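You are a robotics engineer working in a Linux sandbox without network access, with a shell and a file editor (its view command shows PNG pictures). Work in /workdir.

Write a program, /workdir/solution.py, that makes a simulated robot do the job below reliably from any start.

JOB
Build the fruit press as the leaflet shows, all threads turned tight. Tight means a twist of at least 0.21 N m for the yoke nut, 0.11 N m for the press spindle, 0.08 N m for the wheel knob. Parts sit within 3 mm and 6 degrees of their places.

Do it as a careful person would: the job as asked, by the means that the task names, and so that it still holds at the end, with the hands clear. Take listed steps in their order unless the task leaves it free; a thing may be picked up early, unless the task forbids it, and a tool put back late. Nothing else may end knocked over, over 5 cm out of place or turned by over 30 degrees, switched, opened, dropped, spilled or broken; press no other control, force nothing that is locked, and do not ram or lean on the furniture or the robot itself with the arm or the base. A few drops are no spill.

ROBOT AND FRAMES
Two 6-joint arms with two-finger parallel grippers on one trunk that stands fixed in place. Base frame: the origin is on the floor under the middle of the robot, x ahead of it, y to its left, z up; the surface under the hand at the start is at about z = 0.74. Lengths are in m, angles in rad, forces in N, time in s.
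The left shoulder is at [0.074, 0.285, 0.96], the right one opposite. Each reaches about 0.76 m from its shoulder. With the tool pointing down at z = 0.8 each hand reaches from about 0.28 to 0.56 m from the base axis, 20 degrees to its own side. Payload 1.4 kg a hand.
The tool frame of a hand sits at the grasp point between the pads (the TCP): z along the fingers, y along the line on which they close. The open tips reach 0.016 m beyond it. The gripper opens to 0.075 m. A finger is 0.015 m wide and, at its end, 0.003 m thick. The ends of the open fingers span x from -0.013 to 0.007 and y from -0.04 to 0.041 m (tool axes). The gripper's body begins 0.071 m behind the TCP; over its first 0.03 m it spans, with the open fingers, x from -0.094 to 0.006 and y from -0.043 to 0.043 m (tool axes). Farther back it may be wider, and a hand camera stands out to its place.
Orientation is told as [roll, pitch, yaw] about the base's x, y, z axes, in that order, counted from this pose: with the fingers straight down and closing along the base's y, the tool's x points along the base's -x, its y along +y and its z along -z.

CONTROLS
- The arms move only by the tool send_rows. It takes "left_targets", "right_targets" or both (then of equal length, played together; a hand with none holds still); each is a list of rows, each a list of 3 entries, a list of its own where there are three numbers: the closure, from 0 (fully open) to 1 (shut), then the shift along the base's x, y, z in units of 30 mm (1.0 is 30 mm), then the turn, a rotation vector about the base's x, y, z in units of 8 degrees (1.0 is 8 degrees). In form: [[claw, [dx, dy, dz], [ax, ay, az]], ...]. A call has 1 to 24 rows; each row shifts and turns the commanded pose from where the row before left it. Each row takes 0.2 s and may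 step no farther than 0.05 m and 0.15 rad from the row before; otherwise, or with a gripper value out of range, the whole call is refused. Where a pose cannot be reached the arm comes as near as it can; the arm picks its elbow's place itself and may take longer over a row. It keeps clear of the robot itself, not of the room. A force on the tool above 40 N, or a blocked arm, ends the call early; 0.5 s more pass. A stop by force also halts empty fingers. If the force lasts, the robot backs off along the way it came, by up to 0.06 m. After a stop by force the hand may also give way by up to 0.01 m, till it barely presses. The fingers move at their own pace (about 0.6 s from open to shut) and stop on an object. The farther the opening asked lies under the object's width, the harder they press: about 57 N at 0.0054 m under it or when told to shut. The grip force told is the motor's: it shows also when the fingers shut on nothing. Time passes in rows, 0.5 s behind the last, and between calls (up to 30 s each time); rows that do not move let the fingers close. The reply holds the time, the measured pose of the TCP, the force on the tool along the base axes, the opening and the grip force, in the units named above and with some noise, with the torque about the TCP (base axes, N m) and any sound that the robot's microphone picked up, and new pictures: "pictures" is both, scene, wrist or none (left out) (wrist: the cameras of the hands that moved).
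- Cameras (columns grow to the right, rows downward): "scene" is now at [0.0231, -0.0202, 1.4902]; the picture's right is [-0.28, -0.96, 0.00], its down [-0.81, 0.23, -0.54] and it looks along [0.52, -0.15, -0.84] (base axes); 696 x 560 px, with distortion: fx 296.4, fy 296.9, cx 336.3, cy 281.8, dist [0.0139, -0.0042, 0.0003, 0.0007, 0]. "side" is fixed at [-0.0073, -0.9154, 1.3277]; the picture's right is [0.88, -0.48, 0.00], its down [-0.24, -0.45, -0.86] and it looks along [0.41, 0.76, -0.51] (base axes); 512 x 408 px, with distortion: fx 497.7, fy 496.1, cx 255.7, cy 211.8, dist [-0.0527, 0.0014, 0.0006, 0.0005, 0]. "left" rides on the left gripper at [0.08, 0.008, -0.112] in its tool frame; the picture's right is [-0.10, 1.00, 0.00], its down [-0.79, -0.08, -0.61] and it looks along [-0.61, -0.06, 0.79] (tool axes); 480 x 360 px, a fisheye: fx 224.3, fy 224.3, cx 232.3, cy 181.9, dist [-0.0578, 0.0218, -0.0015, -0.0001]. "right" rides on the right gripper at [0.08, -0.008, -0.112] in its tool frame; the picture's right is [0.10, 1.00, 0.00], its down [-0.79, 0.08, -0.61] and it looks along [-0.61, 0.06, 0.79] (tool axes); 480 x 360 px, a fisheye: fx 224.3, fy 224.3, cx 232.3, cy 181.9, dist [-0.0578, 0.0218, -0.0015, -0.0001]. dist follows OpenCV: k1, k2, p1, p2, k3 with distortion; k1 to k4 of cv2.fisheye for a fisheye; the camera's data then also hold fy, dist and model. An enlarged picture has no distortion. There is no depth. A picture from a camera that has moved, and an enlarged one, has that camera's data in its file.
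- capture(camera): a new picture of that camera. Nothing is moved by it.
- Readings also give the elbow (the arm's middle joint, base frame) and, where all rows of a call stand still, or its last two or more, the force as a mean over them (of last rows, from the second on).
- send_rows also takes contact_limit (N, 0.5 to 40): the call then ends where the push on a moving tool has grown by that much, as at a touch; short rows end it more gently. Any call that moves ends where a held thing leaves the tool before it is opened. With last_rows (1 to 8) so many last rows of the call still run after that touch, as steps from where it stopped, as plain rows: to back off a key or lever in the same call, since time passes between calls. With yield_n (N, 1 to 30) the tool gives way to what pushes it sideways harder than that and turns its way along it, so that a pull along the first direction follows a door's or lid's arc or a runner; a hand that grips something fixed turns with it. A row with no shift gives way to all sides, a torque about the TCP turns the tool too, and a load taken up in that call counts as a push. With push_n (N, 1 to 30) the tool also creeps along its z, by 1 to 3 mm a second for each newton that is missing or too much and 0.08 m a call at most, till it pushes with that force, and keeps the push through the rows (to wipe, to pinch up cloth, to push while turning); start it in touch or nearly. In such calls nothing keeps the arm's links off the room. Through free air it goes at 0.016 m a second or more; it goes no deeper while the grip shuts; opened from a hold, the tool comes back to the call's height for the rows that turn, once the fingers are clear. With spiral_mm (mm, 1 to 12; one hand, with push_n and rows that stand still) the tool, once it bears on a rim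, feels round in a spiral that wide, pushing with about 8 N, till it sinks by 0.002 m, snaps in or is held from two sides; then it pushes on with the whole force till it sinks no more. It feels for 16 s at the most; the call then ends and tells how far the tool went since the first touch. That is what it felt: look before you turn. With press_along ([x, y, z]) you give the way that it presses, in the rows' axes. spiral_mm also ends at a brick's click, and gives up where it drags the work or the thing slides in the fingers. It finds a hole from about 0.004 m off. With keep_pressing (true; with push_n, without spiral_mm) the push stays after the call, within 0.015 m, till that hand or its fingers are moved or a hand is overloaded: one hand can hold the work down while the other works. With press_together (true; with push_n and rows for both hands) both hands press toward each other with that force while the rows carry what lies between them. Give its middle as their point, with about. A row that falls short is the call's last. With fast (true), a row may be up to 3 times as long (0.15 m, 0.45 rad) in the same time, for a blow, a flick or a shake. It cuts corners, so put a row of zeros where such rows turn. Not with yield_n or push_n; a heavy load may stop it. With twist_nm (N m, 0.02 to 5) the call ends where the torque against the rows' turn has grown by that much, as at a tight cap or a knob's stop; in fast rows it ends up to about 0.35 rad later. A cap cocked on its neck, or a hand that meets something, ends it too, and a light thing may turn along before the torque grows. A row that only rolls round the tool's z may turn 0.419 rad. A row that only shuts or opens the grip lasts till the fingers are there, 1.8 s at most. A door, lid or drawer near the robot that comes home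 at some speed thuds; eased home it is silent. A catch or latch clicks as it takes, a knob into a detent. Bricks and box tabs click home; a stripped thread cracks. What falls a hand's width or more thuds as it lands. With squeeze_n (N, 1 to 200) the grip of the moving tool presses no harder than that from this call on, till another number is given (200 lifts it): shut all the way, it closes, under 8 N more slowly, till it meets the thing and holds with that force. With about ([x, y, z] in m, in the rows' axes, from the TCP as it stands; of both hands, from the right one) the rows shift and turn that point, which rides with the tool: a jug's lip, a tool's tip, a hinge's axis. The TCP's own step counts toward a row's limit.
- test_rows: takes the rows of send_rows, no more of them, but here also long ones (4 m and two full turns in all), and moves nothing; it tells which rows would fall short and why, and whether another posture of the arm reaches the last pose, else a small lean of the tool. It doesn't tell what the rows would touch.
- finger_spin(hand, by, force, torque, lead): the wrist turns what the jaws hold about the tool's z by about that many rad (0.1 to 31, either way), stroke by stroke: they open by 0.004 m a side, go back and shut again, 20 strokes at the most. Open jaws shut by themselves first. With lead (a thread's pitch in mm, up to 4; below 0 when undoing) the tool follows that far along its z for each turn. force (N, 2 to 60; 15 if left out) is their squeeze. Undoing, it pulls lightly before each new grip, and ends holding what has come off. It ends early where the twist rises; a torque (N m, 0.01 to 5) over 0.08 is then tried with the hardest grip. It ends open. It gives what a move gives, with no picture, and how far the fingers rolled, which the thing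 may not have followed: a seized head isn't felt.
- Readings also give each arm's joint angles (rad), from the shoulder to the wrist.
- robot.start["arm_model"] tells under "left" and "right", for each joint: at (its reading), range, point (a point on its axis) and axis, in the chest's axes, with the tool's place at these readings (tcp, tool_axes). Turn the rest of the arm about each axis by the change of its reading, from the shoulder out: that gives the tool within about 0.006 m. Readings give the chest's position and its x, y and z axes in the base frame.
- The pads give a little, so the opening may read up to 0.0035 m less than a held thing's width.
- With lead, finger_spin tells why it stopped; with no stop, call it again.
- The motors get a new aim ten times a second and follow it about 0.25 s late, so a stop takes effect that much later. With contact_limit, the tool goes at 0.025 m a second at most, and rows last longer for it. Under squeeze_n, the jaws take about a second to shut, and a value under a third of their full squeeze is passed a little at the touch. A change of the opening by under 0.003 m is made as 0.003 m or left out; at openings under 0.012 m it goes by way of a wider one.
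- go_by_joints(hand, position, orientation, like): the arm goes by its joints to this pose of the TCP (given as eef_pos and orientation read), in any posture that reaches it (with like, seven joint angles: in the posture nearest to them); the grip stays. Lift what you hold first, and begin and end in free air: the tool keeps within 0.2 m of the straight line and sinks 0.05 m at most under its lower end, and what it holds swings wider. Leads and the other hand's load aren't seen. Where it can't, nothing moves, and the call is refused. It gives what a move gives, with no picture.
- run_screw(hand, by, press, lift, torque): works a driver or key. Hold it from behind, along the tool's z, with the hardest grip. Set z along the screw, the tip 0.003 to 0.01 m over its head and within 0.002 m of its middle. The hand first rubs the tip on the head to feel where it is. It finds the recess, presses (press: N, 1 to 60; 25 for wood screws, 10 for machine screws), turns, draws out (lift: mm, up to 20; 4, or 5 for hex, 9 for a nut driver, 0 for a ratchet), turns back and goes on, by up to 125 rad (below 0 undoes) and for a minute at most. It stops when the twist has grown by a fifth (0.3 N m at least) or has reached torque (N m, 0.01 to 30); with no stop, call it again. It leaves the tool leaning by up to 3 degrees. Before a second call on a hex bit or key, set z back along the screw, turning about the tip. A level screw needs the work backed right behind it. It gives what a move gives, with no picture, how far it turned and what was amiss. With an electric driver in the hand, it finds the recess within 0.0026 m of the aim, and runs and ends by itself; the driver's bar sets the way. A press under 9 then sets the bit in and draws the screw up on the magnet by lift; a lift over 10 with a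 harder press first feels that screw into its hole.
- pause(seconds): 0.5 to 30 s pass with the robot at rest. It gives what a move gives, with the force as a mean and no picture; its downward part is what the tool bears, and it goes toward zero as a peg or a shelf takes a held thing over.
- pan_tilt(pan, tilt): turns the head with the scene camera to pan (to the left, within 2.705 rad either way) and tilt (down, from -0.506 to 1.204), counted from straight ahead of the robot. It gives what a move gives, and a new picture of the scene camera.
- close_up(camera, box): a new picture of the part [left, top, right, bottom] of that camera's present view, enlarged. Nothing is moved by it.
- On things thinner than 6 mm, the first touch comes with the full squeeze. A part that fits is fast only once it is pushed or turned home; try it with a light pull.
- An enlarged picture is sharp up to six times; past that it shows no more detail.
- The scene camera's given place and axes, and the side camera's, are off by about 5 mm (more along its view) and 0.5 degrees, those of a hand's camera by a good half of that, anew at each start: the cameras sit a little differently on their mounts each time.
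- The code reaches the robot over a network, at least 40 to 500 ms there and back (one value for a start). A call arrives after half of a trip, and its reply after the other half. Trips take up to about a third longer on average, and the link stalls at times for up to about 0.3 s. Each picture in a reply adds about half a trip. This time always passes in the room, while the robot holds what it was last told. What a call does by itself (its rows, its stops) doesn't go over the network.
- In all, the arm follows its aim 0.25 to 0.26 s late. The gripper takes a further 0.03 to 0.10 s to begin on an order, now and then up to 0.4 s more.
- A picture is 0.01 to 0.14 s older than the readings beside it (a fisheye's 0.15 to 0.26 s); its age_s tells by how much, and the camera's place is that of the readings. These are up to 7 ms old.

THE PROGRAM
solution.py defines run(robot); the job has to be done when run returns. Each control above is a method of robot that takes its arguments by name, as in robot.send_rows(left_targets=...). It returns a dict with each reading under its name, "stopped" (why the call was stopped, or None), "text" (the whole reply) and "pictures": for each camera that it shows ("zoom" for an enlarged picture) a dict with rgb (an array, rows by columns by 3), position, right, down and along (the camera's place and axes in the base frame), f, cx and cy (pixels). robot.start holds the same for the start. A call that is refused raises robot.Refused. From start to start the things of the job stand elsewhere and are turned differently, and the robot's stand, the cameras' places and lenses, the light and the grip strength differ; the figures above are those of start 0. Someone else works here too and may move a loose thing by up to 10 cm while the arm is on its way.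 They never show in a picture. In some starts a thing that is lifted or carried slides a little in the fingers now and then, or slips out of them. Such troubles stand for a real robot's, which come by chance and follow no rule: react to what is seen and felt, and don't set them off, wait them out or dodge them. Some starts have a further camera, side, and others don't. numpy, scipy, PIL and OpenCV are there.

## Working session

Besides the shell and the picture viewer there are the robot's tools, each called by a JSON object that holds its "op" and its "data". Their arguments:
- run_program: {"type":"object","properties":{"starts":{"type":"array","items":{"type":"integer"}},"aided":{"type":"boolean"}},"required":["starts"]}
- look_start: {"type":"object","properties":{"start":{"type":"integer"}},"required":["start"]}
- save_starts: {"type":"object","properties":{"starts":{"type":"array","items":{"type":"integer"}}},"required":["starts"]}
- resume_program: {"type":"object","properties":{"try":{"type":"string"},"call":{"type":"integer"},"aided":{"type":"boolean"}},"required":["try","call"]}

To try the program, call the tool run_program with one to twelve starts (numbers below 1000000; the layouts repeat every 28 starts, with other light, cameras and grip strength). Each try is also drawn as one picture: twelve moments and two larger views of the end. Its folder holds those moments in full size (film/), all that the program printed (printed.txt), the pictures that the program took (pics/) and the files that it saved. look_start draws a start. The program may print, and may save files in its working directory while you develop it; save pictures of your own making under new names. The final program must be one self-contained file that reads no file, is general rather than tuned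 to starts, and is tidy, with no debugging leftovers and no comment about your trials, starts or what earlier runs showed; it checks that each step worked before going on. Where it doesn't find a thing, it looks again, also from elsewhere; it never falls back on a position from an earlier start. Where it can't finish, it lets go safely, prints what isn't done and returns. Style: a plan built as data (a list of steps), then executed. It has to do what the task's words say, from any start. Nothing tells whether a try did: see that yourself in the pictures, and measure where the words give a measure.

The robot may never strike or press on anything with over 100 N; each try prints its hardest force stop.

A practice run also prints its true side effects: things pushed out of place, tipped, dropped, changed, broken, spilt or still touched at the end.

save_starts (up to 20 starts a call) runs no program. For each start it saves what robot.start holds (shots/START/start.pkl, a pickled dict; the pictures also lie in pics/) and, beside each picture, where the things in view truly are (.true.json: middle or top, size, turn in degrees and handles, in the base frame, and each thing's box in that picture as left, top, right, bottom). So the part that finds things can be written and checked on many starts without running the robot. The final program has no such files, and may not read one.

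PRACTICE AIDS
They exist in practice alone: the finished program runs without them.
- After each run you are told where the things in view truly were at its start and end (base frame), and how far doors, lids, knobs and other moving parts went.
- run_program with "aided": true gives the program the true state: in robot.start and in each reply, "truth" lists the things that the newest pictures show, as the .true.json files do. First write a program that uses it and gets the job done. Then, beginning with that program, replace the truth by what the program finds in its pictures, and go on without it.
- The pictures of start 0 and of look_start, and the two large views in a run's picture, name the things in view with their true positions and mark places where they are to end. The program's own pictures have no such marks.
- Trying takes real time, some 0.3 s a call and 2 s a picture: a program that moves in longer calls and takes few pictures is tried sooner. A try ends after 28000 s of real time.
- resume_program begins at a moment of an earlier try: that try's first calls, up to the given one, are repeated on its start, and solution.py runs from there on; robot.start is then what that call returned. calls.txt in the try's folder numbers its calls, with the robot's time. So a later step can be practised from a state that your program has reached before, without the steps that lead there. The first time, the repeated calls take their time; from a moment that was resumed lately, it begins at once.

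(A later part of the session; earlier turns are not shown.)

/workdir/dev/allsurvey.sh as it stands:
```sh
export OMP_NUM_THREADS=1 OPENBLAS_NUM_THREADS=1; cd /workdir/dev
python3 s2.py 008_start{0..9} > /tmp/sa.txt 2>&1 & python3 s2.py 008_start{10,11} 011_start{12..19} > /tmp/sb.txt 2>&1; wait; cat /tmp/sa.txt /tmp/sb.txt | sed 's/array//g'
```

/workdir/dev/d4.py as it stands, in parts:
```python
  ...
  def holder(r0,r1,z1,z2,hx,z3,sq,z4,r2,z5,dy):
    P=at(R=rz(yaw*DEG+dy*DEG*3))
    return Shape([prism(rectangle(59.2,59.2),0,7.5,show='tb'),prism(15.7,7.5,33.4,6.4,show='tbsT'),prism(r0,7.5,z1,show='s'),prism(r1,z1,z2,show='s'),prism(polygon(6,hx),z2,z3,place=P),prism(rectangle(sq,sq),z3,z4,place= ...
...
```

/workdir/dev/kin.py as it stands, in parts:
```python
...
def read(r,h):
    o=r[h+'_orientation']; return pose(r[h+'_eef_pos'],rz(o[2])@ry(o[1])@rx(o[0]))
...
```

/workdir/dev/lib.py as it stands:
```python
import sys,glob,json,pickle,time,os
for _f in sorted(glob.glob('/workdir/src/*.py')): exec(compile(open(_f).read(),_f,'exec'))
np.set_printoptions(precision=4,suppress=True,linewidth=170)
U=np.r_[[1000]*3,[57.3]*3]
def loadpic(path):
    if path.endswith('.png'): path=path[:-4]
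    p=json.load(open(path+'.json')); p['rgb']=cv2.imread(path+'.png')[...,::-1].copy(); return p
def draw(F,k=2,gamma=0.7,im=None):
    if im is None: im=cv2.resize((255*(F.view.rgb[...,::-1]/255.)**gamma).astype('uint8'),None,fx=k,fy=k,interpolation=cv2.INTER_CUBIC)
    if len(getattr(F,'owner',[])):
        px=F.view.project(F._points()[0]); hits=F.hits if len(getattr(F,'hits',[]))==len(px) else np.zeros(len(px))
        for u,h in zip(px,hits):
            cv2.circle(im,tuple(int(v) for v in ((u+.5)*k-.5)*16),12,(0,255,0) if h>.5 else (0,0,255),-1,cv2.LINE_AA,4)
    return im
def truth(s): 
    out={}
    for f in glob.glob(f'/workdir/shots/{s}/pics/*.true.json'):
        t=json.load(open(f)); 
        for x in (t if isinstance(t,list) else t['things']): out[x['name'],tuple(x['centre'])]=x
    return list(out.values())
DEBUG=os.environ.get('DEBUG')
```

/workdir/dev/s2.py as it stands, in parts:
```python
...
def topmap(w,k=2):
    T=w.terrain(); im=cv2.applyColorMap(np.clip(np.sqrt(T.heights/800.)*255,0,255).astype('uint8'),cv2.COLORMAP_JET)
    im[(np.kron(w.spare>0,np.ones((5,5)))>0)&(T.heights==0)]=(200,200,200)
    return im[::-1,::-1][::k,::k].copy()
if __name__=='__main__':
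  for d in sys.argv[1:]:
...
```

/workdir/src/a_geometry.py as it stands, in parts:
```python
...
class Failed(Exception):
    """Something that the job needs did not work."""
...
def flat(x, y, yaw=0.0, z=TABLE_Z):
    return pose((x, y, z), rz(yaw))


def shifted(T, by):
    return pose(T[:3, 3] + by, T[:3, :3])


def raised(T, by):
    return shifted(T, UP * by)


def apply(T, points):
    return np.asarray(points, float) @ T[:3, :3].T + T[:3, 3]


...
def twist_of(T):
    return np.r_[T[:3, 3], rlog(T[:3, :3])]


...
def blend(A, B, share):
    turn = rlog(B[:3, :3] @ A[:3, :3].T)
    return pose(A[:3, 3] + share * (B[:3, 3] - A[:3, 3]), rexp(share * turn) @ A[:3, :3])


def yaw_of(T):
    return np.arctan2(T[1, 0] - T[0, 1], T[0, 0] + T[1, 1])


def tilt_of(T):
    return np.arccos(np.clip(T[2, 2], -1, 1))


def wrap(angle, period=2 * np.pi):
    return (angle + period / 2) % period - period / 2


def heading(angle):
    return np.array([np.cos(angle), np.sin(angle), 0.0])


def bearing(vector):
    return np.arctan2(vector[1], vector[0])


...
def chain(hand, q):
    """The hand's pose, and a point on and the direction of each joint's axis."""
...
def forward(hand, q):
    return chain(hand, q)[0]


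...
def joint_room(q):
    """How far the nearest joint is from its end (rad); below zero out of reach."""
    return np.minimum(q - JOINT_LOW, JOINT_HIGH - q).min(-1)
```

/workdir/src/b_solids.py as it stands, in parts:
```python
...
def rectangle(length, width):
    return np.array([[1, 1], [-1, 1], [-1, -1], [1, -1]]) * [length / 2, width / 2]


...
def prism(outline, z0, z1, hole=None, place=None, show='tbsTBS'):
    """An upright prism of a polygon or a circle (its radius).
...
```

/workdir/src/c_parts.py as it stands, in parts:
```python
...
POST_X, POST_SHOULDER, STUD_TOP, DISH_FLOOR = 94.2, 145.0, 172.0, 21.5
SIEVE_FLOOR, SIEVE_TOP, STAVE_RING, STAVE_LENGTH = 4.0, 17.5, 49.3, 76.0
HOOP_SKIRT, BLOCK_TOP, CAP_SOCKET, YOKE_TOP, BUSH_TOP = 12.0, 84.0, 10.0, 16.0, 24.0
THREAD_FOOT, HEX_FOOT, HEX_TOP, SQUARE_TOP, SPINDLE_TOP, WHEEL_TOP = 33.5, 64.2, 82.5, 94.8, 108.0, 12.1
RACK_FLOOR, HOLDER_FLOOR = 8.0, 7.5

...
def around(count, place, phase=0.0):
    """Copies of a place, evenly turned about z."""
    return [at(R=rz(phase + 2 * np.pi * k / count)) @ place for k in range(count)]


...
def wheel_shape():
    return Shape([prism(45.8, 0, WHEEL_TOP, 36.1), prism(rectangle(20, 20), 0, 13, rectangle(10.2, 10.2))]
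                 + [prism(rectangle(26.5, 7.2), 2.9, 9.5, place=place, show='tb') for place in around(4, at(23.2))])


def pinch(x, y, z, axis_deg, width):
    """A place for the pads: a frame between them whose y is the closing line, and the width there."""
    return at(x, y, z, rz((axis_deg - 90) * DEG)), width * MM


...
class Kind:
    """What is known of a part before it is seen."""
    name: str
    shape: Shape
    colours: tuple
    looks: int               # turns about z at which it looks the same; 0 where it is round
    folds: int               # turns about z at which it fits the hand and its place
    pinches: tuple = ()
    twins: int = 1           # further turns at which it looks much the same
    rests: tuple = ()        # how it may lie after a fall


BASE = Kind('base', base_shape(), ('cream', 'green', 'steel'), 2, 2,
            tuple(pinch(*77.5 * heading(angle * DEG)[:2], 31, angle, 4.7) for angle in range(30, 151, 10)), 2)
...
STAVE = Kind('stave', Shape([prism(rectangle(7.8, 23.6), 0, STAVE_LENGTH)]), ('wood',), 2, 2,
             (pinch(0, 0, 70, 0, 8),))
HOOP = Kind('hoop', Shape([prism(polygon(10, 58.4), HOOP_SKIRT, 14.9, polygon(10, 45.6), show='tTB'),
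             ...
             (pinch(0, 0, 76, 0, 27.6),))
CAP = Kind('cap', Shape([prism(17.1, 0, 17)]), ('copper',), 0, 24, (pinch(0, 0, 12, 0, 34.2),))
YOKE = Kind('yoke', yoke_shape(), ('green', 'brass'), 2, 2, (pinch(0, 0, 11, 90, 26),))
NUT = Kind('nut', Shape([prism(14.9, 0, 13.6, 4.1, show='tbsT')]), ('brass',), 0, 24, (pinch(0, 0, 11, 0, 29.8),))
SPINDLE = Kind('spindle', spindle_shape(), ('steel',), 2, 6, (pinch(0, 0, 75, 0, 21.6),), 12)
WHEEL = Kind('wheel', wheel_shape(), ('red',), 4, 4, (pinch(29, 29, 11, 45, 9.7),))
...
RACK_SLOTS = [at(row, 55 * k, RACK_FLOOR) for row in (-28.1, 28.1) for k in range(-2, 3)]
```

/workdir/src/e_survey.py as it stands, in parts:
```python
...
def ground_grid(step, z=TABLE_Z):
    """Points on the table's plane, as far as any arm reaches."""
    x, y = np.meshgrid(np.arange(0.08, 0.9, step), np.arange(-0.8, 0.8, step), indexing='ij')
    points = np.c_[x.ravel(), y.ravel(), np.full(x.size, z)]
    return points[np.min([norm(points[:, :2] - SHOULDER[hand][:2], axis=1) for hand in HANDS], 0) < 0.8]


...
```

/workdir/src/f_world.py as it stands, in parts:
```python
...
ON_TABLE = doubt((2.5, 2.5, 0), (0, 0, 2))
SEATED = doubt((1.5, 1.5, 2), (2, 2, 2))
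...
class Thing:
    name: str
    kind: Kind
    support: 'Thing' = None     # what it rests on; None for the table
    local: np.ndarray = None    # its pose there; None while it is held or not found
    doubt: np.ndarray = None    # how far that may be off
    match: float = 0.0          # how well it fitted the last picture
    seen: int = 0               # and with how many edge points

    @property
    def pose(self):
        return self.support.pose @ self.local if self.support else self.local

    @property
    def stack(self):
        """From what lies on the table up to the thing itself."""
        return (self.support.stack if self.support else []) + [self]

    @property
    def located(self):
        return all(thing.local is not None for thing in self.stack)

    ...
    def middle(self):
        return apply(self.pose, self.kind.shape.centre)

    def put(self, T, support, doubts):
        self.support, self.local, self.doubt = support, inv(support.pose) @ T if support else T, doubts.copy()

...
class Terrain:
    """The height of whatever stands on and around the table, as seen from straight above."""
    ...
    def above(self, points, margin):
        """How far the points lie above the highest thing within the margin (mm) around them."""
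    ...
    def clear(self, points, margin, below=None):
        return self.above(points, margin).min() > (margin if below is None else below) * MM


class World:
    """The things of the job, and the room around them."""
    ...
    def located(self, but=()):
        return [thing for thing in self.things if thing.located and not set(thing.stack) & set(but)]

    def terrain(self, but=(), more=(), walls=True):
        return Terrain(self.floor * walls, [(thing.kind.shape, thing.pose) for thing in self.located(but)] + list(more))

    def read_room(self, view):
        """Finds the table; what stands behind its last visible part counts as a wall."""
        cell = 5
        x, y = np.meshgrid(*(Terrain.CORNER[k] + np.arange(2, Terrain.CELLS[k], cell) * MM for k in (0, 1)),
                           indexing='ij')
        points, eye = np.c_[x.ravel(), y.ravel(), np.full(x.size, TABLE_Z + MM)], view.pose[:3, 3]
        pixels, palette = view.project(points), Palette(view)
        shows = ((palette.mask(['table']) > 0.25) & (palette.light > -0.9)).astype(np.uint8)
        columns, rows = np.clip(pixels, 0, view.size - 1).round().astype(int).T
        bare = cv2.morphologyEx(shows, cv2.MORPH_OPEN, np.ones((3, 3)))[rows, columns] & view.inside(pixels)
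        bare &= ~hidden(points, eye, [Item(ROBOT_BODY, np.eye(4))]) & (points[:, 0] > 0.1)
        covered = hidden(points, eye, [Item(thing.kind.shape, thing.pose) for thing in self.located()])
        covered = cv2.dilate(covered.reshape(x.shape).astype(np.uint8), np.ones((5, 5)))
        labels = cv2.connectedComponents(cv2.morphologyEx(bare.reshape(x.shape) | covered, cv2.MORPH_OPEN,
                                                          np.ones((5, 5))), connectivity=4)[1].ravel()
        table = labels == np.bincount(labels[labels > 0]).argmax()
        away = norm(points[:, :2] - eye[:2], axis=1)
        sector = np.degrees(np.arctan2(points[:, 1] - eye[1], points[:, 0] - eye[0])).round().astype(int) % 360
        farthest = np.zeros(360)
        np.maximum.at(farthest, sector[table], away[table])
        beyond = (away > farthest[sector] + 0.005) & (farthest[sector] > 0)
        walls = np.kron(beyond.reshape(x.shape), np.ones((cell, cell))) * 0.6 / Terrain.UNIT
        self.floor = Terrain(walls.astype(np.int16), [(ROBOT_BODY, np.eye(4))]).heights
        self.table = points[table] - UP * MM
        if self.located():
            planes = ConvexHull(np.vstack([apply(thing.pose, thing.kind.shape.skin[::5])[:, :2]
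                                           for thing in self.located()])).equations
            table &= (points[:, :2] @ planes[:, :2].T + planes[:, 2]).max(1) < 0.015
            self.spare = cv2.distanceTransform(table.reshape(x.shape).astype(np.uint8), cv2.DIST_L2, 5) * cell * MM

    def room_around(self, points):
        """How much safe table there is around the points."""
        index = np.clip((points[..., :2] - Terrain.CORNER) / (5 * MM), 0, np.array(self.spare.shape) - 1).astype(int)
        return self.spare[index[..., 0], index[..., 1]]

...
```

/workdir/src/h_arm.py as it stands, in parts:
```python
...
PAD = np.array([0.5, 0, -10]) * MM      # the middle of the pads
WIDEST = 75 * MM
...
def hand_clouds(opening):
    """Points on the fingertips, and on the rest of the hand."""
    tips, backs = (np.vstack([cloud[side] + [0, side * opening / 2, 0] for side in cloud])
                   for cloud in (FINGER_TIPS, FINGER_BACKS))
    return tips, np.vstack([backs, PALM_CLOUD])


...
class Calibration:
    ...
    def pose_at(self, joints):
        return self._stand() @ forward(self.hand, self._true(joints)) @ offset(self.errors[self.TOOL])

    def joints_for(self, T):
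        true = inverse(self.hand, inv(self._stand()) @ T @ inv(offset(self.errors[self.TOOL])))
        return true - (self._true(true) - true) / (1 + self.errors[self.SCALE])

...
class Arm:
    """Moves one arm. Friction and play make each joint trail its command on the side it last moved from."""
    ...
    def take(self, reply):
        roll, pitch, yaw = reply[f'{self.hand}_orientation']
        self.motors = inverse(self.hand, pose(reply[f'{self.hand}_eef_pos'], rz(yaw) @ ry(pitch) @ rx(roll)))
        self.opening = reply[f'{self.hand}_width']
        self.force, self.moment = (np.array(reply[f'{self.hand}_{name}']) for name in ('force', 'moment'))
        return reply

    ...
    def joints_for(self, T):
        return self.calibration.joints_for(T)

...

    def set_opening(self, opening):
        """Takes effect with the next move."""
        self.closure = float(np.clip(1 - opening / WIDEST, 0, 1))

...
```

View /workdir/v/a.png

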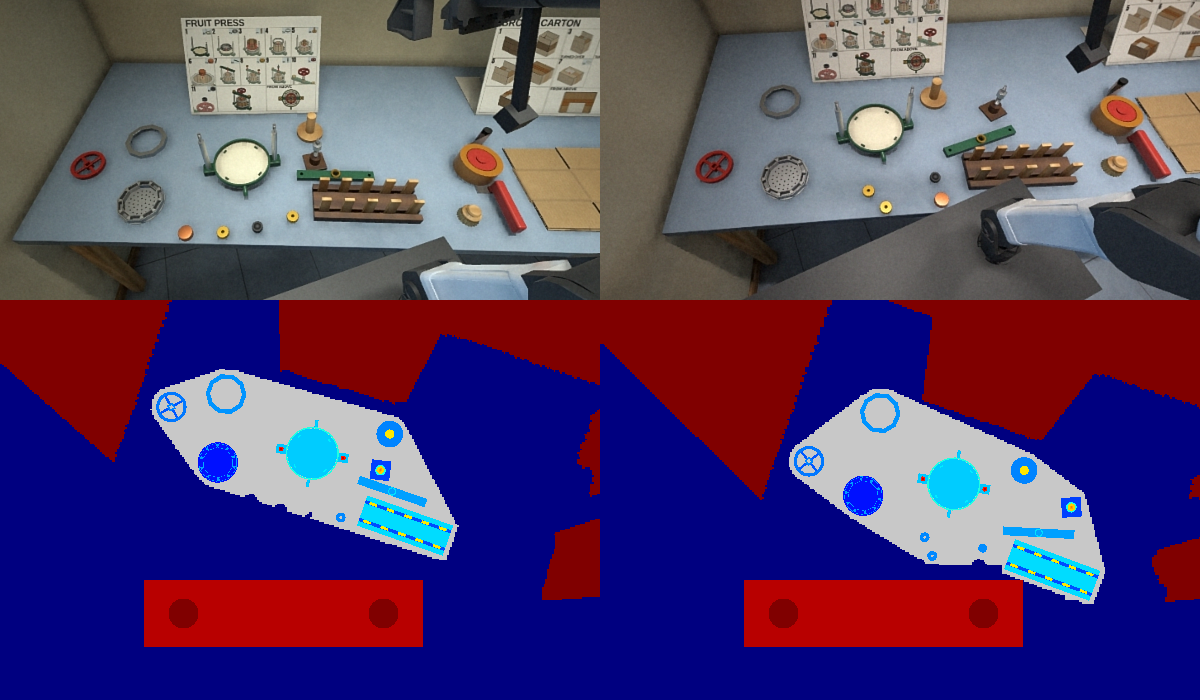

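```bash
cd /workdir; cat > src/i_planner.py <<'E'


# ---------------------------------------------------------------- planning moves

@dataclass
class Thread:
    torque: float               # N m that count as tight
    travel: float               # from where it starts to where it is tight
    pitch: float


@dataclass(eq=False)
class Place:
    """Where a thing is to go."""
    support: Thing              # None for the table
    local: np.ndarray           # the pose there
    gates: tuple = ()           # heights over the place at which the thing enters something, from the top down
    play: float = 5 * MM        # how far off it still goes in
    thread: Thread = None

    @property
    def pose(self):
        return self.support.pose @ self.local if self.support else self.local

    @property
    def entry(self):
        """Where the thing is set down; a threaded one goes on from there by turning."""
        return raised(self.pose, self.thread.travel if self.thread else 0)


@dataclass
class Grasp:
    arm: Arm
    pose: np.ndarray            # of the hand
    width: float                # of the thing between the pads
    gap: float                  # beside it, for each finger on its way in and out
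    cost: float

    @property
    def opening(self):
        return self.width + 2 * self.gap


@dataclass
class Move:
    take: Grasp
    give: Grasp
    place: Place
    cost: float


def turned_about(T, centre, angle):
    """The pose T, turned about the upright through the centre."""
    return pose(centre, rz(angle)) @ pose(-centre) @ T


class Planner:
    TILTS = np.arange(-70, 71, 10) * DEG                    # of the hand on a thing, about the closing line
    GAPS = ((10 * MM, 0.0), (6 * MM, 0.4), (3.5 * MM, 1.5))     # and their costs
    LEAST_ROOM, TRAVEL_HEIGHT, HANDOVER_COST = 0.03, 0.11, 3.0
    TUCKED = np.array([-0.15, 1.2, 1.45, 0.0])              # the joints between azimuth and roll

    def __init__(self, world, arms):
        self.world, self.arms = world, arms

    @staticmethod
    def arm_clear(arm, joints, terrain):
        elbow, knuckle, wrist = chain(arm.hand, joints)[1][2:5]
        return terrain.clear(np.vstack([np.linspace(elbow, knuckle, 7)[2:], wrist]), 45)

    def hand_fits(self, arm, T, opening, terrain):
        tips, rest = hand_clouds(opening)
        return (terrain.clear(apply(T, tips), 2, 0.5) and terrain.clear(apply(T, rest), 4, 2)
                and self.arm_clear(arm, arm.joints_for(T), terrain))

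    @staticmethod
    def rise(points, terrain, margin=8):
        """How far the points have to be lifted to be clear of everything."""
        return max(0.0, margin * MM - terrain.above(points, margin).min())

    def sweep(self, arm, T, centre, way, limit=3.3):
        """How far the hand can turn from T about the upright through the centre, that way round."""
        angles = np.arange(0.1, limit, 0.1)
        room = joint_room(arm.joints_for(np.array([turned_about(T, centre, way * angle) for angle in angles])))
        return 0.1 * np.argmax(np.r_[room, -1] < self.LEAST_ROOM)

    def grasps(self, kind, T, terrain, rise, threaded=False, only=None):
        """For each arm and way to hold a thing at T, the best grasp from which the hand can rise that far."""
        styles = list(itertools.product(kind.pinches, (0, np.pi) if kind.looks else (0,), self.TILTS))
        holds = np.array([frame @ at(R=rz(flip) @ ry(-tilt)) @ pose(-PAD) for (frame, _), flip, tilt in styles])
        poses = T @ np.array(around(kind.folds, at()))[:, None] @ holds
        lifted, lean = pose(UP * rise) @ poses, np.arccos(np.clip(poses[..., 2, 2], -1, 1))
        found = {}
        for arm in self.arms:
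            joints = arm.joints_for(poses)
            room = np.minimum(joint_room(joints), joint_room(arm.joints_for(lifted)))
            costs = (lean / (25 * DEG)) ** 2 + 0.25 / (room.clip(0, 0.5) + 0.05) + 0.1 * joints[..., 5] ** 2 * (not threaded)
            for fold, style in sorted(zip(*np.nonzero((room > self.LEAST_ROOM) & (lean < 62 * DEG))), key=costs.item):
                hand, cost, width = poses[fold, style], costs[fold, style], styles[style][0][1]
                best = found.get((arm, style))
                if (best and best.cost <= cost) or (only is not None and (arm, style) not in only):
                    continue
                if threaded:
                    stroke = self.sweep(arm, hand, T[:3, 3], -1)
                    cost += 3.3 - stroke if stroke >= 1.2 else np.inf
                for gap, more in self.GAPS:
                    if cost + more < (best.cost if best else np.inf) and self.hand_fits(arm, hand, width + 2 * gap, terrain):
                        found[arm, style] = Grasp(arm, hand, width, gap, cost + more)
                        break
        return found

    def grasps_at(self, thing, T, without, threaded=False, only=None):
        """The grasps on a thing at T, given the terrain without it."""
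        shape = thing.kind.shape
        rise = self.rise(apply(T, shape.skin), without)
        return self.grasps(thing.kind, T, Terrain(without.heights, [(shape, T)]), rise, threaded, only)

    @staticmethod
    def pair(takes, gives, place):
        moves = [Move(take, gives[key], place, take.cost + gives[key].cost) for key, take in takes.items() if key in gives]
        return min(moves, key=lambda move: move.cost, default=None)

    def stops(self, thing, without, spacing=0.045):
        """Free places where a thing can stand for a while."""
        shape = thing.kind.shape
        spots = ground_grid(spacing)
        spots = spots[self.world.room_around(spots) > 0.05]
        turns = np.arange(4) * np.pi / 4 if thing.kind.folds == 2 else [0]
        places = [Place(None, flat(x, y, turn)) for x, y, _ in spots for turn in turns]
        places = [place for place in places if without.clear(apply(place.pose, shape.skin), 18, -1)
                  and self.world.room_around(apply(place.pose, shape.skin)).min() > 0.025]
        homes = [home for home in self.world.homes(thing) if without.clear(apply(home.pose, shape.skin * 0.8), 0, -3)]
        return homes + places

    def move(self, thing, place):
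        """The next move that brings a thing to its place: straight there, or to a stop where it is taken anew."""
        without = self.world.terrain([thing])
        takes = self.grasps_at(thing, thing.pose, without)
        gives = self.grasps_at(thing, place.entry, without, bool(place.thread))
        if not takes or not gives:
            raise Failed(f'no hand gets at the {thing.name}' if gives else f'no hand gets the {thing.name} to its place')
        best = self.pair(takes, gives, place)
        least = min(take.cost for take in takes.values()) + min(give.cost for give in gives.values())
        if not best or best.cost > least + self.HANDOVER_COST + 1.5:
            shoulders = [SHOULDER[min(grasps.values(), key=lambda grasp: grasp.cost).arm.hand] for grasps in (takes, gives)]
            stops = sorted(self.stops(thing, without), key=lambda stop: (stop.support is None) * 0.1 + max(
                abs(norm(stop.pose[:2, 3] - shoulder[:2]) - 0.36) for shoulder in shoulders))
            for stop in stops[:16]:
                there = self.grasps_at(thing, stop.pose, without, only=takes.keys() | gives.keys())
                first, second = self.pair(takes, there, stop), self.pair(there, gives, place)
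                if first and second:
                    first.cost += second.cost + self.HANDOVER_COST + (thing.kind.topples and stop.support is None)
                    best = min(best or first, first, key=lambda move: move.cost)
        if not best:
            raise Failed(f'there is no way to bring the {thing.name} to its place')
        return best

    def move_aside(self, thing, keep_free, goal):
        """A move that takes a thing off the ground that these shapes cover, to where it is handy for the goal."""
        without = self.world.terrain([thing])
        takes = self.grasps_at(thing, thing.pose, without)
        shoulder = min(SHOULDER.values(), key=lambda shoulder: norm(shoulder - goal))
        stops = sorted(self.stops(thing, Terrain(without.heights, keep_free), 0.025),
                       key=lambda stop: abs(norm(stop.pose[:2, 3] - shoulder[:2]) - 0.33)
                       + 0.3 * norm(stop.pose[:3, 3] - thing.pose[:3, 3]))
        after = Terrain(without.heights, keep_free[-1:])
        for stop in stops:
            move = self.pair(takes, self.grasps_at(thing, stop.pose, after, only=takes), stop)
            if move and move.cost < min(take.cost for take in takes.values()) + 4:
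                return move
        raise Failed(f'there is no room for the {thing.name}')

    def site(self):
        """Where to pull the base so that the hands reach over it, and what lies in the way."""
        world = self.world
        start, outline = world.base.pose, apply(world.base.pose, BASE.shape.cloud(8 * MM)) * [1, 1, 0] + UP * TABLE_Z
        near_rack = min(HANDS, key=lambda hand: norm(SHOULDER[hand] - world.rack.middle))
        loose = [thing for thing in world.located([world.base, world.rack, world.holder])]
        fixed = world.terrain([world.base, *loose], walls=False)
        skins = {thing: apply(thing.pose, thing.kind.shape.skin[::3]) * [1, 1, 0] + UP * TABLE_Z for thing in loose}
        footprint = Terrain(0 * world.floor, [(BASE.shape, start)])

        def reach_cost(point):
            away = {hand: norm(point[:2] - SHOULDER[hand][:2]) for hand in HANDS}
            return 40 * max(0, min(away.values()) - 0.385) + 15 * max(0, away[near_rack] - 0.41)
        best = (reach_cost(start[:3, 3]) - 0.4, start, [])
        for angle in yaw_of(start) + np.r_[30:151:5, 210:331:5] * DEG:
            in_way = set()
            for shift in np.outer(np.arange(0.01, 0.3, 0.01), heading(angle)):
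                if world.room_around(start[:3, 3] + shift) < 0.07 or not fixed.clear(outline + shift, 15, -1):
                    break
                in_way |= {thing for thing in loose if not footprint.clear(skins[thing] - shift, 15, -1)}
                cost = reach_cost(start[:3, 3] + shift) + 2 * norm(shift) + sum(
                    0.1 + 10 * thing.kind.shape.radius for thing in in_way)
                if cost < best[0]:
                    best = (cost, shifted(start, shift), [thing for thing in loose if thing in in_way])
        return best[1:]

    def pull(self, goal):
        """A grasp on the base's rim, on the side toward the goal."""
        base, terrain = self.world.base, self.world.terrain()
        shift = goal[:3, 3] - base.pose[:3, 3]
        options = []
        for pinch_place in itertools.product(BASE.pinches, around(2, at())):
            (frame, width), side = pinch_place
            askew = abs(wrap(bearing(apply(base.pose @ side, frame[:3, 3]) - base.pose[:3, 3]) - bearing(shift)))
            if askew < 16 * DEG:
                rim = Kind('rim', BASE.shape, (), 1, 1, ((side @ frame, width),))
                ends = self.grasps(rim, goal, self.world.terrain([base], [(BASE.shape, goal)]), 0.03)
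                move = self.pair(self.grasps(rim, base.pose, terrain, 0.03), ends, None)
                options += [(move.cost + 10 * askew, move.take)] if move else []
        if not options:
            raise Failed('no hand gets at the rim of the press base')
        return min(options, key=lambda option: option[0])[1]

    def outlook(self, arm, point, side=0.0):
        """A pose well over everything from which the hand's camera looks at the point, turned about that far aside."""
        terrain, cloud = self.world.terrain(), np.vstack(hand_clouds(WIDEST))
        turns = sorted(np.arange(-180, 180, 20) * DEG, key=lambda turn: abs(turn - side))
        for turn, height, tilt in itertools.product(turns, (0.22, 0.17, 0.26), (0, 20 * DEG, -20 * DEG)):
            R = rz(bearing(point - SHOULDER[arm.hand]) + turn) @ ry(-tilt)
            ray = R @ arm.mount[:3, 2]
            T = pose(point + ray * height / ray[2], R)
            joints = arm.joints_for(T)
            if (joint_room(joints) > 0.1 and terrain.clear(apply(T, cloud), 45 if arm.calibration.looks < 2 else 20)
                    and self.arm_clear(arm, joints, terrain)):
                return T
        return None

    def route(self, arm, T):
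        """Joint angles that lead to T: straight up, across above everything, and straight down."""
        terrain, begin = self.world.terrain(), arm.calibration.pose_at(arm.target)
        cloud = np.vstack([*hand_clouds(arm.opening), *hand_clouds(arm.opening if arm.held else arm.wanted_opening),
                           apply(arm.hold, arm.held.kind.shape.skin) if arm.held else PAD])
        if joint_room(arm.joints_for(T)) < -0.03:
            raise Failed(f'the {arm.hand} arm does not reach that far')
        far = norm(T[:2, 3] - begin[:2, 3]) > 0.05

        def upward(end, margin, spare):
            points = apply(end, cloud)
            needed = self.rise(points, terrain, margin) + MM
            wanted = max(needed + spare, far * (TABLE_Z + self.TRAVEL_HEIGHT - points[:, 2].min()))
            heights = np.linspace(0, wanted, int(wanted / 0.02) + 2)
            path = arm.joints_for(np.array([raised(end, height) for height in heights]))
            reached = np.argmax(np.r_[joint_room(path[1:]), -1] < 0)
            return list(path[:reached + 1]) if heights[reached] >= needed - 2 * MM else None

        def across(corners, margin):
            path = []
            for a, b in zip(corners, corners[1:]):
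                ends = [forward(arm.hand, joints) for joints in (a, (a + b) / 2, b)]
                steps = [twist_of(inv(A) @ B) for A, B in zip(ends, ends[1:])]
                count = int(sum(max(norm(step[:3]) / 0.042, norm(step[3:]) / 0.13) for step in steps)) + 1
                fine = np.linspace(a, b, 3 * count + 1)[1:]
                if not all(terrain.clear(apply(arm.calibration.pose_at(joints), cloud), margin, margin - 2)
                           and self.arm_clear(arm, joints, terrain) for joints in fine):
                    return None
                path += list(fine[2::3])
            return path

        for margin, spare in itertools.product((15, 8, 3), (0.005, 0.05)):
            up, down = upward(begin, margin, spare), upward(T, margin, spare)
            for share in (0, 0.2, 0.4, 0.7, 1) if up and down else ():
                corners = [end + share * (np.r_[end[0], self.TUCKED, end[5]] - end) for end in (up[-1], down[-1])]
                path = across([up[-1], *(corners if share else ()), down[-1]], margin)
                if path:
                    return up[1:], path, down[-2::-1]
        raise Failed(f'the {arm.hand} arm finds no clear way')
E
python3 - <<'E'
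p='/workdir/src/c_parts.py'; s=open(p).read()
s=s.replace("""    rests: tuple = ()        # how it may lie after a fall
""","""    rests: tuple = ()        # how it may lie after a fall
    topples: bool = False    # whether it stands badly on the bare table
""")
s=s.replace("(pinch(0, 0, 70, 0, 8),))","(pinch(0, 0, 70, 0, 8),), topples=True)")
s=s.replace("(pinch(0, 0, 75, 0, 21.6),), 12)","(pinch(0, 0, 75, 0, 21.6),), 12, topples=True)")
open(p,'w').write(s)
p='/workdir/src/f_world.py'; s=open(p).read()
s=s.replace("""    def terrain(self""","""    def homes(self, thing):
        \"\"\"The places that are made to keep a thing of this kind.\"\"\"
        if thing.kind is STAVE:
            return [Place(self.rack, slot, (16 * MM,), MM) for slot in RACK_SLOTS]
        return [Place(self.holder, at(z=HOLDER_FLOOR), (26 * MM,), 0.6 * MM)] if thing.kind is SPINDLE else []

    def terrain(self""")
s=s.replace(".max(1) < 0.015",".max(1) < 0.05")
open(p,'w').write(s)
p='/workdir/src/h_arm.py'; s=open(p).read()
s=s.replace("""    def set_opening(self""","""    @property
    def wanted_opening(self):
        return (1 - self.closure) * WIDEST

    def set_opening(self""")
open(p,'w').write(s)
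E
cat > src/k_plan.py <<'E'


# ---------------------------------------------------------------- the plan

@dataclass
class Step:
    text: str
    thing: Thing
    place: Place


def make_plan(world):
    """The steps of the leaflet, in its order."""
    def step(text, thing, support, local, gates_mm, play_mm, thread=None):
        return Step(text, thing, Place(support, local, tuple(gate * MM for gate in gates_mm), play_mm * MM, thread))
    base, sieve, yoke, spindle = world.base, world.sieve, world.yoke, world.spindle
    pockets = around(10, at(STAVE_RING, z=SIEVE_FLOOR))
    pocket_depth, cap_top = SIEVE_TOP - SIEVE_FLOOR, DISH_FLOOR + SIEVE_FLOOR + BLOCK_TOP - CAP_SOCKET + CAP_HEIGHT
    staves = sorted(world.staves, key=lambda stave: norm(stave.middle - base.middle))
    nut_thread = Thread(0.21, (STUD_TOP - POST_SHOULDER - YOKE_TOP) * MM, 1.5 * MM)
    spindle_thread = Thread(0.11, (POST_SHOULDER + BUSH_TOP - THREAD_FOOT - cap_top) * MM, 4 * MM)
    knob_thread = Thread(0.08, (SPINDLE_TOP - HEX_TOP - HUB_TOP) * MM, 1.5 * MM)
    return [
        step('lay the sieve in the dish', sieve, base, at(z=DISH_FLOOR), [4.1], 1.5),
        *[step(f'stand stave {k + 1} in its pocket', stave, sieve, pocket, [STAVE_LENGTH, pocket_depth], 1)
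          for k, (stave, pocket) in enumerate(zip(staves, pockets))],
        step('set the hoop over the staves', world.hoop, sieve, at(z=SIEVE_FLOOR + STAVE_LENGTH - HOOP_SKIRT),
             [HOOP_SKIRT], 1.5),
        step('lower the block into the basket', world.block, sieve, at(z=SIEVE_FLOOR), [79, pocket_depth], 2.5),
        step('set the cap on the block', world.cap, world.block, at(z=BLOCK_TOP - CAP_SOCKET), [CAP_SOCKET], 1),
        step('lay the yoke on the posts', yoke, base, at(z=POST_SHOULDER), [STUD_TOP - POST_SHOULDER], 0.6),
        *[step(f'screw the {nut.name} tight', nut, base, at(side * POST_X, z=POST_SHOULDER + YOKE_TOP), [], 0.6, nut_thread)
          for nut, side in zip(world.nuts, (1, -1))],
        step('screw the spindle down tight', spindle, base, at(z=cap_top), [THREAD_FOOT], 1, spindle_thread),
        step('set the wheel on the spindle', world.wheel, spindle, at(z=HEX_TOP),
             [SPINDLE_TOP - HEX_TOP, SQUARE_TOP - HEX_TOP], 0.6),
        step('screw the knob tight', world.knob, spindle, at(z=HEX_TOP + HUB_TOP), [], 0.6, knob_thread)]
E
python3 - <<'E'
p='/workdir/src/c_parts.py'; s=open(p).read()
s=s.replace("HOOP_SKIRT, BLOCK_TOP, CAP_SOCKET, YOKE_TOP, BUSH_TOP = 12.0, 84.0, 10.0, 16.0, 24.0","HOOP_SKIRT, BLOCK_TOP, CAP_SOCKET, CAP_HEIGHT, YOKE_TOP, BUSH_TOP = 12.0, 84.0, 10.0, 17.0, 16.0, 24.0")
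s=s.replace("RACK_FLOOR, HOLDER_FLOOR = 8.0, 7.5","HUB_TOP, RACK_FLOOR, HOLDER_FLOOR = 13.0, 8.0, 7.5")
s=s.replace("prism(rectangle(20, 20), 0, 13,","prism(rectangle(20, 20), 0, HUB_TOP,").replace("prism(17.1, 0, 17)","prism(17.1, 0, CAP_HEIGHT)")
open(p,'w').write(s)
E
bash dev/allsurvey.sh > /dev/null
cat > dev/p1.py <<'E'
from lib import *
from s2 import topmap
class R0:
    def __init__(s,n): s.start=pickle.load(open(f'/workdir/shots/{n}/start.pkl','rb'))
def load(n):
    w=World(); P,w.floor,w.spare,_=pickle.load(open(f'/tmp/world{n}.pkl','rb'))
    for t in w.things: t.local,t.doubt=P[t.name]
    fix={7:{w.cap:(0.385,0.098),w.nuts[1]:(0.363,0.033),w.knob:(0.352,-0.03)},1:{w.cap:(0.21,-0.287)},12:{w.wheel:(0.2,0.55)}}
    for t,xy in fix.get(n,{}).items(): t.put(flat(*xy),None,ON_TABLE)
    r=R0(n); arms=[Arm(r,h) for h in HANDS]; return w,arms,Planner(w,arms)
def sim(pl,th,mv):
    a=mv.take.arm; out=f'{a.hand[0]}{np.degrees(tilt_of(mv.take.pose)):.0f}'+('' if mv.take.gap>.009 else f'g{mv.take.gap*1e3:.0f}')+('' if mv.give.gap>.009 else f'G{mv.give.gap*1e3:.0f}')
    a.held=None; a.opening=mv.take.opening; a.set_opening(a.opening); n=0
    try:
        n+=sum(map(len,pl.route(a,mv.take.pose)))
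    except Failed as e: out+='!take'
    a.target=a.joints_for(mv.take.pose); a.hold=inv(mv.take.pose)@th.pose; a.held=th; th.local=None; th.support=None; a.opening=mv.take.width
    try: n+=sum(map(len,pl.route(a,mv.give.pose)))
    except Failed as e: out+='!give'
    a.target=a.joints_for(mv.give.pose); th.put(mv.give.pose@a.hold,mv.place.support,SEATED); a.held=None
    if mv.place.thread: out+=f's{pl.sweep(a,mv.give.pose,th.pose[:3,3],-1):.1f}'; th.put(raised(th.pose,-mv.place.thread.travel),th.support,SEATED)
    return out+f'/{mv.cost:.0f}'
if __name__=='__main__':
  for n in map(int,sys.argv[1:]):
    t0=time.time(); w,arms,pl=load(n); line=[]
    for a in arms: a.target=np.array([0,-0.3,0.97,1.37,0,0])
    goal,way=pl.site(); d=goal[:3,3]-w.base.pose[:3,3]
    print(n,'drag',(d[:2]*1e3).round(),'dist',[round(norm(goal[:2,3]-SHOULDER[h][:2]),3) for h in HANDS],[t.name for t in way],round(time.time()-t0,1))
    try:
        if norm(d)>0:
            keep=[(BASE.shape,blend(w.base.pose,goal,k)) for k in np.linspace(0,1,6)]
            for t in way: line.append(t.name+':'+sim(pl,t,pl.move_aside(t,keep,goal[:3,3])))
            g=pl.pull(goal); line.append(f'pull {g.arm.hand} {np.degrees(tilt_of(g.pose)):.0f}'); w.base.local=goal
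        cv2.imwrite(f'../v/m{n}.png',topmap(w,3))
        for st in make_plan(w):
            o=[]
            for k in range(3):
                mv=pl.move(st.thing,st.place); o.append(sim(pl,st.thing,mv))
                if mv.place is st.place: break
            line.append((st.thing.name.split()[-1]+':' if st.thing.kind is not STAVE else '')+'>'.join(o))
    except Failed as e: line.append('FAILED '+str(e))
    print('   ',' '.join(line),round(time.time()-t0),'s',flush=True)
E
cd dev; export OMP_NUM_THREADS=1 OPENBLAS_NUM_THREADS=1; python3 p1.py 0 1
```

```text
0 drag [-116.  -30.] dist [np.float64(0.578), np.float64(0.388)] ['thrust cap', 'knob'] 0.3
    thrust cap:r0/1 knob:r10/1 pull right 0 sieve:r0/2 r20/4 r0/2 r10/2 r0/2 r0/2 r30/4 r20/2 r10/1 r0/1 r0/2 hoop:l40/8 block:r10/1 cap:r0/1 yoke:r0/1 nut:l30s1.8/5 nut:r0s3.2/1 spindle:r10s2.4/3 wheel:l40/6 knob:r10g6s2.7/3 10 s
1 drag [-19.  -5.] dist [np.float64(0.635), np.float64(0.379)] [] 0.3
    pull right 0 sieve:r0/1 r0/1 r10/7>r10/2 r0/2 r10/7>r10/2 r30/4 r20/2 r10/1 r0/1 r20/2 r30/4 hoop:l40/7 block:r10/1 cap:r10g6/2 yoke:r0/1 nut:r0s3.2/2 nut:r0s3.2/1 spindle:r10s2.7/3 wheel:l0/6>r10/2 knob:r10s3.1/2 10 s
```

```bash
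cd /workdir/dev; sed -i 's/\[round(norm(goal\[:2,3\]-SHOULDER\[h\]\[:2\]),3) for/[float(round(norm(goal[:2,3]-SHOULDER[h][:2]),3)) for/' p1.py; export OMP_NUM_THREADS=1 OPENBLAS_NUM_THREADS=1; python3 p1.py {2..10} > /tmp/pa.txt 2>&1 & python3 p1.py {11..19} > /tmp/pb.txt 2>&1; wait; cat /tmp/pa.txt /tmp/pb.txt
```

```text
2 drag [-27.  13.] dist [0.601, 0.384] [] 0.3
    pull right 20 sieve:r0/1 r20/2 r0/6>r10/1 r0/1 r20/9>r20/2 r30/4 FAILED no hand gets at the stave 3 4 s
3 drag [-160.   -6.] dist [0.498, 0.383] ['thrust cap', 'first nut', 'second nut'] 0.3
    thrust cap:r0/1 first nut:r0/2 second nut:r0/1 pull right 0 sieve:l10/1 r10/2 r30/4 r10/1 r10/1 r10/2 r0/2 r20/4 r20/2 r10/1 r0/1 hoop:l50/10 block:r20/2 cap:r0/1 yoke:r0g4/3 nut:r10s2.8/3 nut:r0s3.2/1 spindle:r10s3.2/3 wheel:l20/3 knob:r10s2.8/2 10 s
4 drag [-170.   -5.] dist [0.478, 0.39] ['first nut', 'second nut', 'knob'] 0.3
    first nut:r0/1 second nut:r0/1 knob:r0/1 pull right 0 sieve:l0/1 r20/2 r10/3 r10/2 r30/4 r20/2 r10/1 r0/1 r0/2 r30/4 r10/1 hoop:l40/7 block:r20/2 cap:r0/2 yoke:r0/1 nut:r10s3.0/2 nut:r0s3.2/1 spindle:r10s2.4/3 wheel:l20/3 knob:r10s3.0/2 10 s
5 drag [0. 0.] dist [0.644, 0.379] [] 0.3
    sieve:r0/1 r20/2 r10/1 r0/1 r10/2 r30/4 r10/1 r10/2 r0/2 r10/2 r30/4 hoop:r0/1 block:r10/1 cap:r0/1 yoke:r0/1 nut:r10s3.1/2 nut:r0s3.2/1 spindle:r10s2.5/3 wheel:l20/7>r10/2 knob:r10s3.2/2 8 s
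6 drag [-69.   9.] dist [0.593, 0.384] ['knob'] 0.3
    knob:r0/1 pull right 0 sieve:r0/1 r0/1 r10/2 r0/2 r10/2 r30/4 r20/2 r10/1 r0/1 r20/2 r30/4 hoop:l30/5 block:r10/1 cap:r10/2 FAILED no hand gets at the yoke 7 s
7 drag [-110.   -3.] dist [0.537, 0.426] ['knob'] 0.2
    knob:r0/1 pull right 0 sieve:l0/2 r20/2 r10/1 r0/1 r0/2 r30/4 r10/2 r10/2 r10/2 r20/3 r30/4 hoop:l40/7 block:r20/2 cap:r10/1 yoke:r0/2 nut:r30g6s2.4/5 nut:r0s3.2/1 spindle:r20s2.0/4 wheel:l30/4 knob:r20s2.3/4 8 s
8 drag [0. 0.] dist [0.612, 0.395] [] 0.3
    sieve:r0/1 r20/2 r10/1 r0/1 r0/2 r30/4 r10/1 r10/2 r0/2 r10/2 r30/4 hoop:l30G6/5 block:r10/1 cap:r0/1 yoke:r0g6/2 nut:l0!take/7>r10s2.9/3 nut:r0s3.2/1 spindle:r10s2.4/3 wheel:l20/7>r10/2 knob:r10s2.9/3 8 s
9 drag [0. 0.] dist [0.613, 0.391] [] 0.3
    sieve:r0/1 r20/2 r10/2 r0/1 r0/2 r30/4 r20/8>r10/1 r10/2 r0/2 r10/2 r30/4 hoop:r30/4 block:r10/1 cap:r0/1 yoke:r0/2 nut:r30s2.6/5 nut:r0s3.2/1 spindle:r10s2.4/3 wheel:l0/6>r10/2 knob:r10s2.7/3 8 s
10 drag [-88. -17.] dist [0.524, 0.384] ['knob'] 0.3
    knob:r0/1 pull right 0 sieve:l10/2 r10/2 r0/1 r30/4 r10/1 r10/2 r10/2 r0/2 r30/4 r20/2 r10/6>r10/1 hoop:l30/4 block:r10/1 cap:r0/1 yoke:r0/1 nut:r10s2.9/3 nut:r0s3.2/1 spindle:r10s2.2/3 wheel:l30/4 knob:r10s3.1/2 9 s
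11 drag [-204.  -49.] dist [0.591, 0.377] ['thrust cap', 'first nut', 'knob'] 0.3
    thrust cap:r0/1 first nut:r0/2 knob:r10G6/2 pull right 0 sieve:l20/3 r0/1 r10/2 r30/5 r20/2 r10/1 r0/1 r20/2 r30/4 r10/1 r10/2 hoop:l50!take/9 block:r30/4 cap:r0/1 yoke:r0/1 nut:r0s3.2/2 nut:r0s3.2/2 spindle:r10s2.7/3 wheel:l40/8 knob:r40!gives2.7/7 10 s
12 drag [-131. -108.] dist [0.375, 0.448] ['thrust cap', 'second nut'] 0.3
    thrust cap:l0/1 second nut:l0/1 pull left 0 sieve:l0/1 r30/4 r20/3 r10/2 r10/2 r20/2 r30/4 r10/2 r20/3 r10/8>l10/2 r30/10>l10/1 hoop:l0/1 block:l40/7 cap:l0/1 FAILED no hand gets at the yoke 9 s
13 drag [-166.  -35.] dist [0.547, 0.401] ['thrust cap', 'second nut', 'knob'] 0.3
    thrust cap:r0/1 second nut:l0/1 knob:r0/1 pull right 0 sieve:l0/2 r30/4 r20/2 r10/1 r0/1 r0/1 r30/4 r10/1 r10/2 r10/2 r0/2 hoop:l50/9 block:r30/4 cap:r0/1 yoke:r0/2 FAILED no hand gets at the first nut 8 s
14 drag [-50.   3.] dist [0.6, 0.383] [] 0.3
    pull right 0 sieve:r0/1 r0/1 r0/2 r0/2 r30/4 r20/2 r10/1 r0/1 r0/2 r30/4 r10/1 hoop:r30/4 block:r10/1 cap:r0/1 FAILED no hand gets at the yoke 6 s
15 drag [-88. -17.] dist [0.533, 0.384] ['thrust cap', 'second nut'] 0.3
    thrust cap:r0/1 second nut:r0/1 pull right 0 sieve:r0/2 r20/3 r10/1 r10/1 r10/2 r0/2 r30/4 r20/2 r10/1 r0/1 r0/1 hoop:l20/2 block:r10/1 cap:r0/1 yoke:r0/1 nut:l20s2.2/4 nut:r0s3.2/1 spindle:r10s2.2/3 wheel:l30/4 knob:r10s3.1/2 9 s
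16 drag [-172.  -52.] dist [0.588, 0.386] ['thrust cap', 'first nut'] 0.3
    thrust cap:r0/1 first nut:r0/1 pull right 0 sieve:l20/3 r20/2 r10/1 r0/1 r0/2 r30/4 r10/1 r10/2 r0/2 r0/2 r30/4 hoop:l50!take/10 block:r30/4 cap:r0/1 yoke:r0/1 nut:r10s3.0/2 nut:r0s3.2/1 spindle:r10s2.4/3 wheel:l40/6 knob:r20s2.5/3 9 s
17 drag [-77. -22.] dist [0.581, 0.381] ['knob'] 0.3
    knob:r0/1 pull right 0 sieve:r0/2 r10/1 r0/1 r0/2 r30/4 r10/1 r10/1 r0/2 r0/2 r30/4 r20/2 hoop:l10/3 block:r10/2 cap:r0/1 yoke:r0/1 nut:r10s3.0/2 nut:r0s3.2/1 spindle:r10s2.3/3 wheel:l0!take/6>r10/2 knob:r10!take!gives3.0/2 9 s
18 drag [-69.  11.] dist [0.585, 0.384] ['first nut'] 0.3
    first nut:r0/1 pull right 0 sieve:r0/2 r20/4 r10/1 r10/2 r0/2 r0/2 r30/4 r20/2 r10/1 r0/1 r0/2 hoop:l30/4 block:r20/2 cap:r0/1 yoke:r0/1 nut:r10s3.1/2 nut:r0s3.2/1 spindle:r10s2.4/3 wheel:l0/6>r10/2 knob:r10s2.8/2 10 s
19 drag [-69. -11.] dist [0.606, 0.376] [] 0.3
    pull right 0 sieve:r0/1 r20/2 r10/1 r0/1 r10/2 r30/4 r10/1 r10/2 r0/2 r0/2 r30/4 hoop:l40/7 block:r10/1 cap:r0/1 yoke:r0/1 nut:r10s3.1/2 nut:r0s3.2/1 spindle:r20s2.4/3 wheel:l0/6>r10/2 knob:r10s3.0/2 8 s
```

```bash
cd /workdir; python3 - <<'E'
import cv2,numpy as np
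def crop(n,x0,y0,w=420,h=300):
    im=cv2.imread(f'/workdir/v/s{n}.png'); print(im.shape); return im
import glob
ims=[]
for n,d in ((6,'008_start6'),(14,'011_start14'),(2,'008_start2'),(13,'011_start13')):
    im=cv2.imread(sorted(glob.glob(f'/workdir/runs/{d}/pics/*_scene.png'))[-1])
    ims.append(cv2.resize(im[200:400,260:560] if n!=13 else im[180:380,60:360],None,fx=2,fy=2,interpolation=cv2.INTER_CUBIC))
cv2.imwrite('/workdir/v/a.png',np.vstack([np.hstack(ims[:2]),np.hstack(ims[2:])]))
E
cd dev; python3 - <<'E'
from p1 import *
for n in (6,14,12,3):
    w,arms,pl=load(n); T=inv(w.rack.pose)@w.yoke.pose; print(n,'yoke in rack',T[:2,3]*1e3,np.degrees(yaw_of(T)),'holder in yoke',(inv(w.yoke.pose)@w.holder.pose)[:2,3]*1e3,[norm(w.yoke.middle[:2]-SHOULDER[h][:2]) for h in HANDS])
w,arms,pl=load(2); print([s.middle[:2].round(3).tolist() for s in w.staves])
w,arms,pl=load(13); print([s.middle[:2].round(3).tolist() for s in w.nuts])
E
```

```text
6 yoke in rack [ -65.0282 -106.406 ] -86.63824490896043 holder in yoke [-77.1957 -90.6695] [np.float64(0.778074850811057), np.float64(0.3371474710587055)]
14 yoke in rack [96.057  18.6478] 86.99664618171995 holder in yoke [ -1.019  -49.7455] [np.float64(0.8269868755759153), np.float64(0.34958305304999976)]
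12 yoke in rack [73.6807 29.3456] 91.34873828134256 holder in yoke [ -28.3959 -137.606 ] [np.float64(0.6776958805559696), np.float64(0.5367152800568759)]
3 yoke in rack [95.7872 56.8392] 90.34892464967346 holder in yoke [-33.0646 -51.6155] [np.float64(0.7240158818589639), np.float64(0.37106103717261396)]
[[0.143, -0.529], [0.161, -0.477], [0.179, -0.425], [0.198, -0.372], [0.216, -0.32], [0.196, -0.547], [0.215, -0.495], [0.233, -0.443], [0.251, -0.39], [0.269, -0.338]]
[[0.782, 0.224], [0.417, -0.014]]
```

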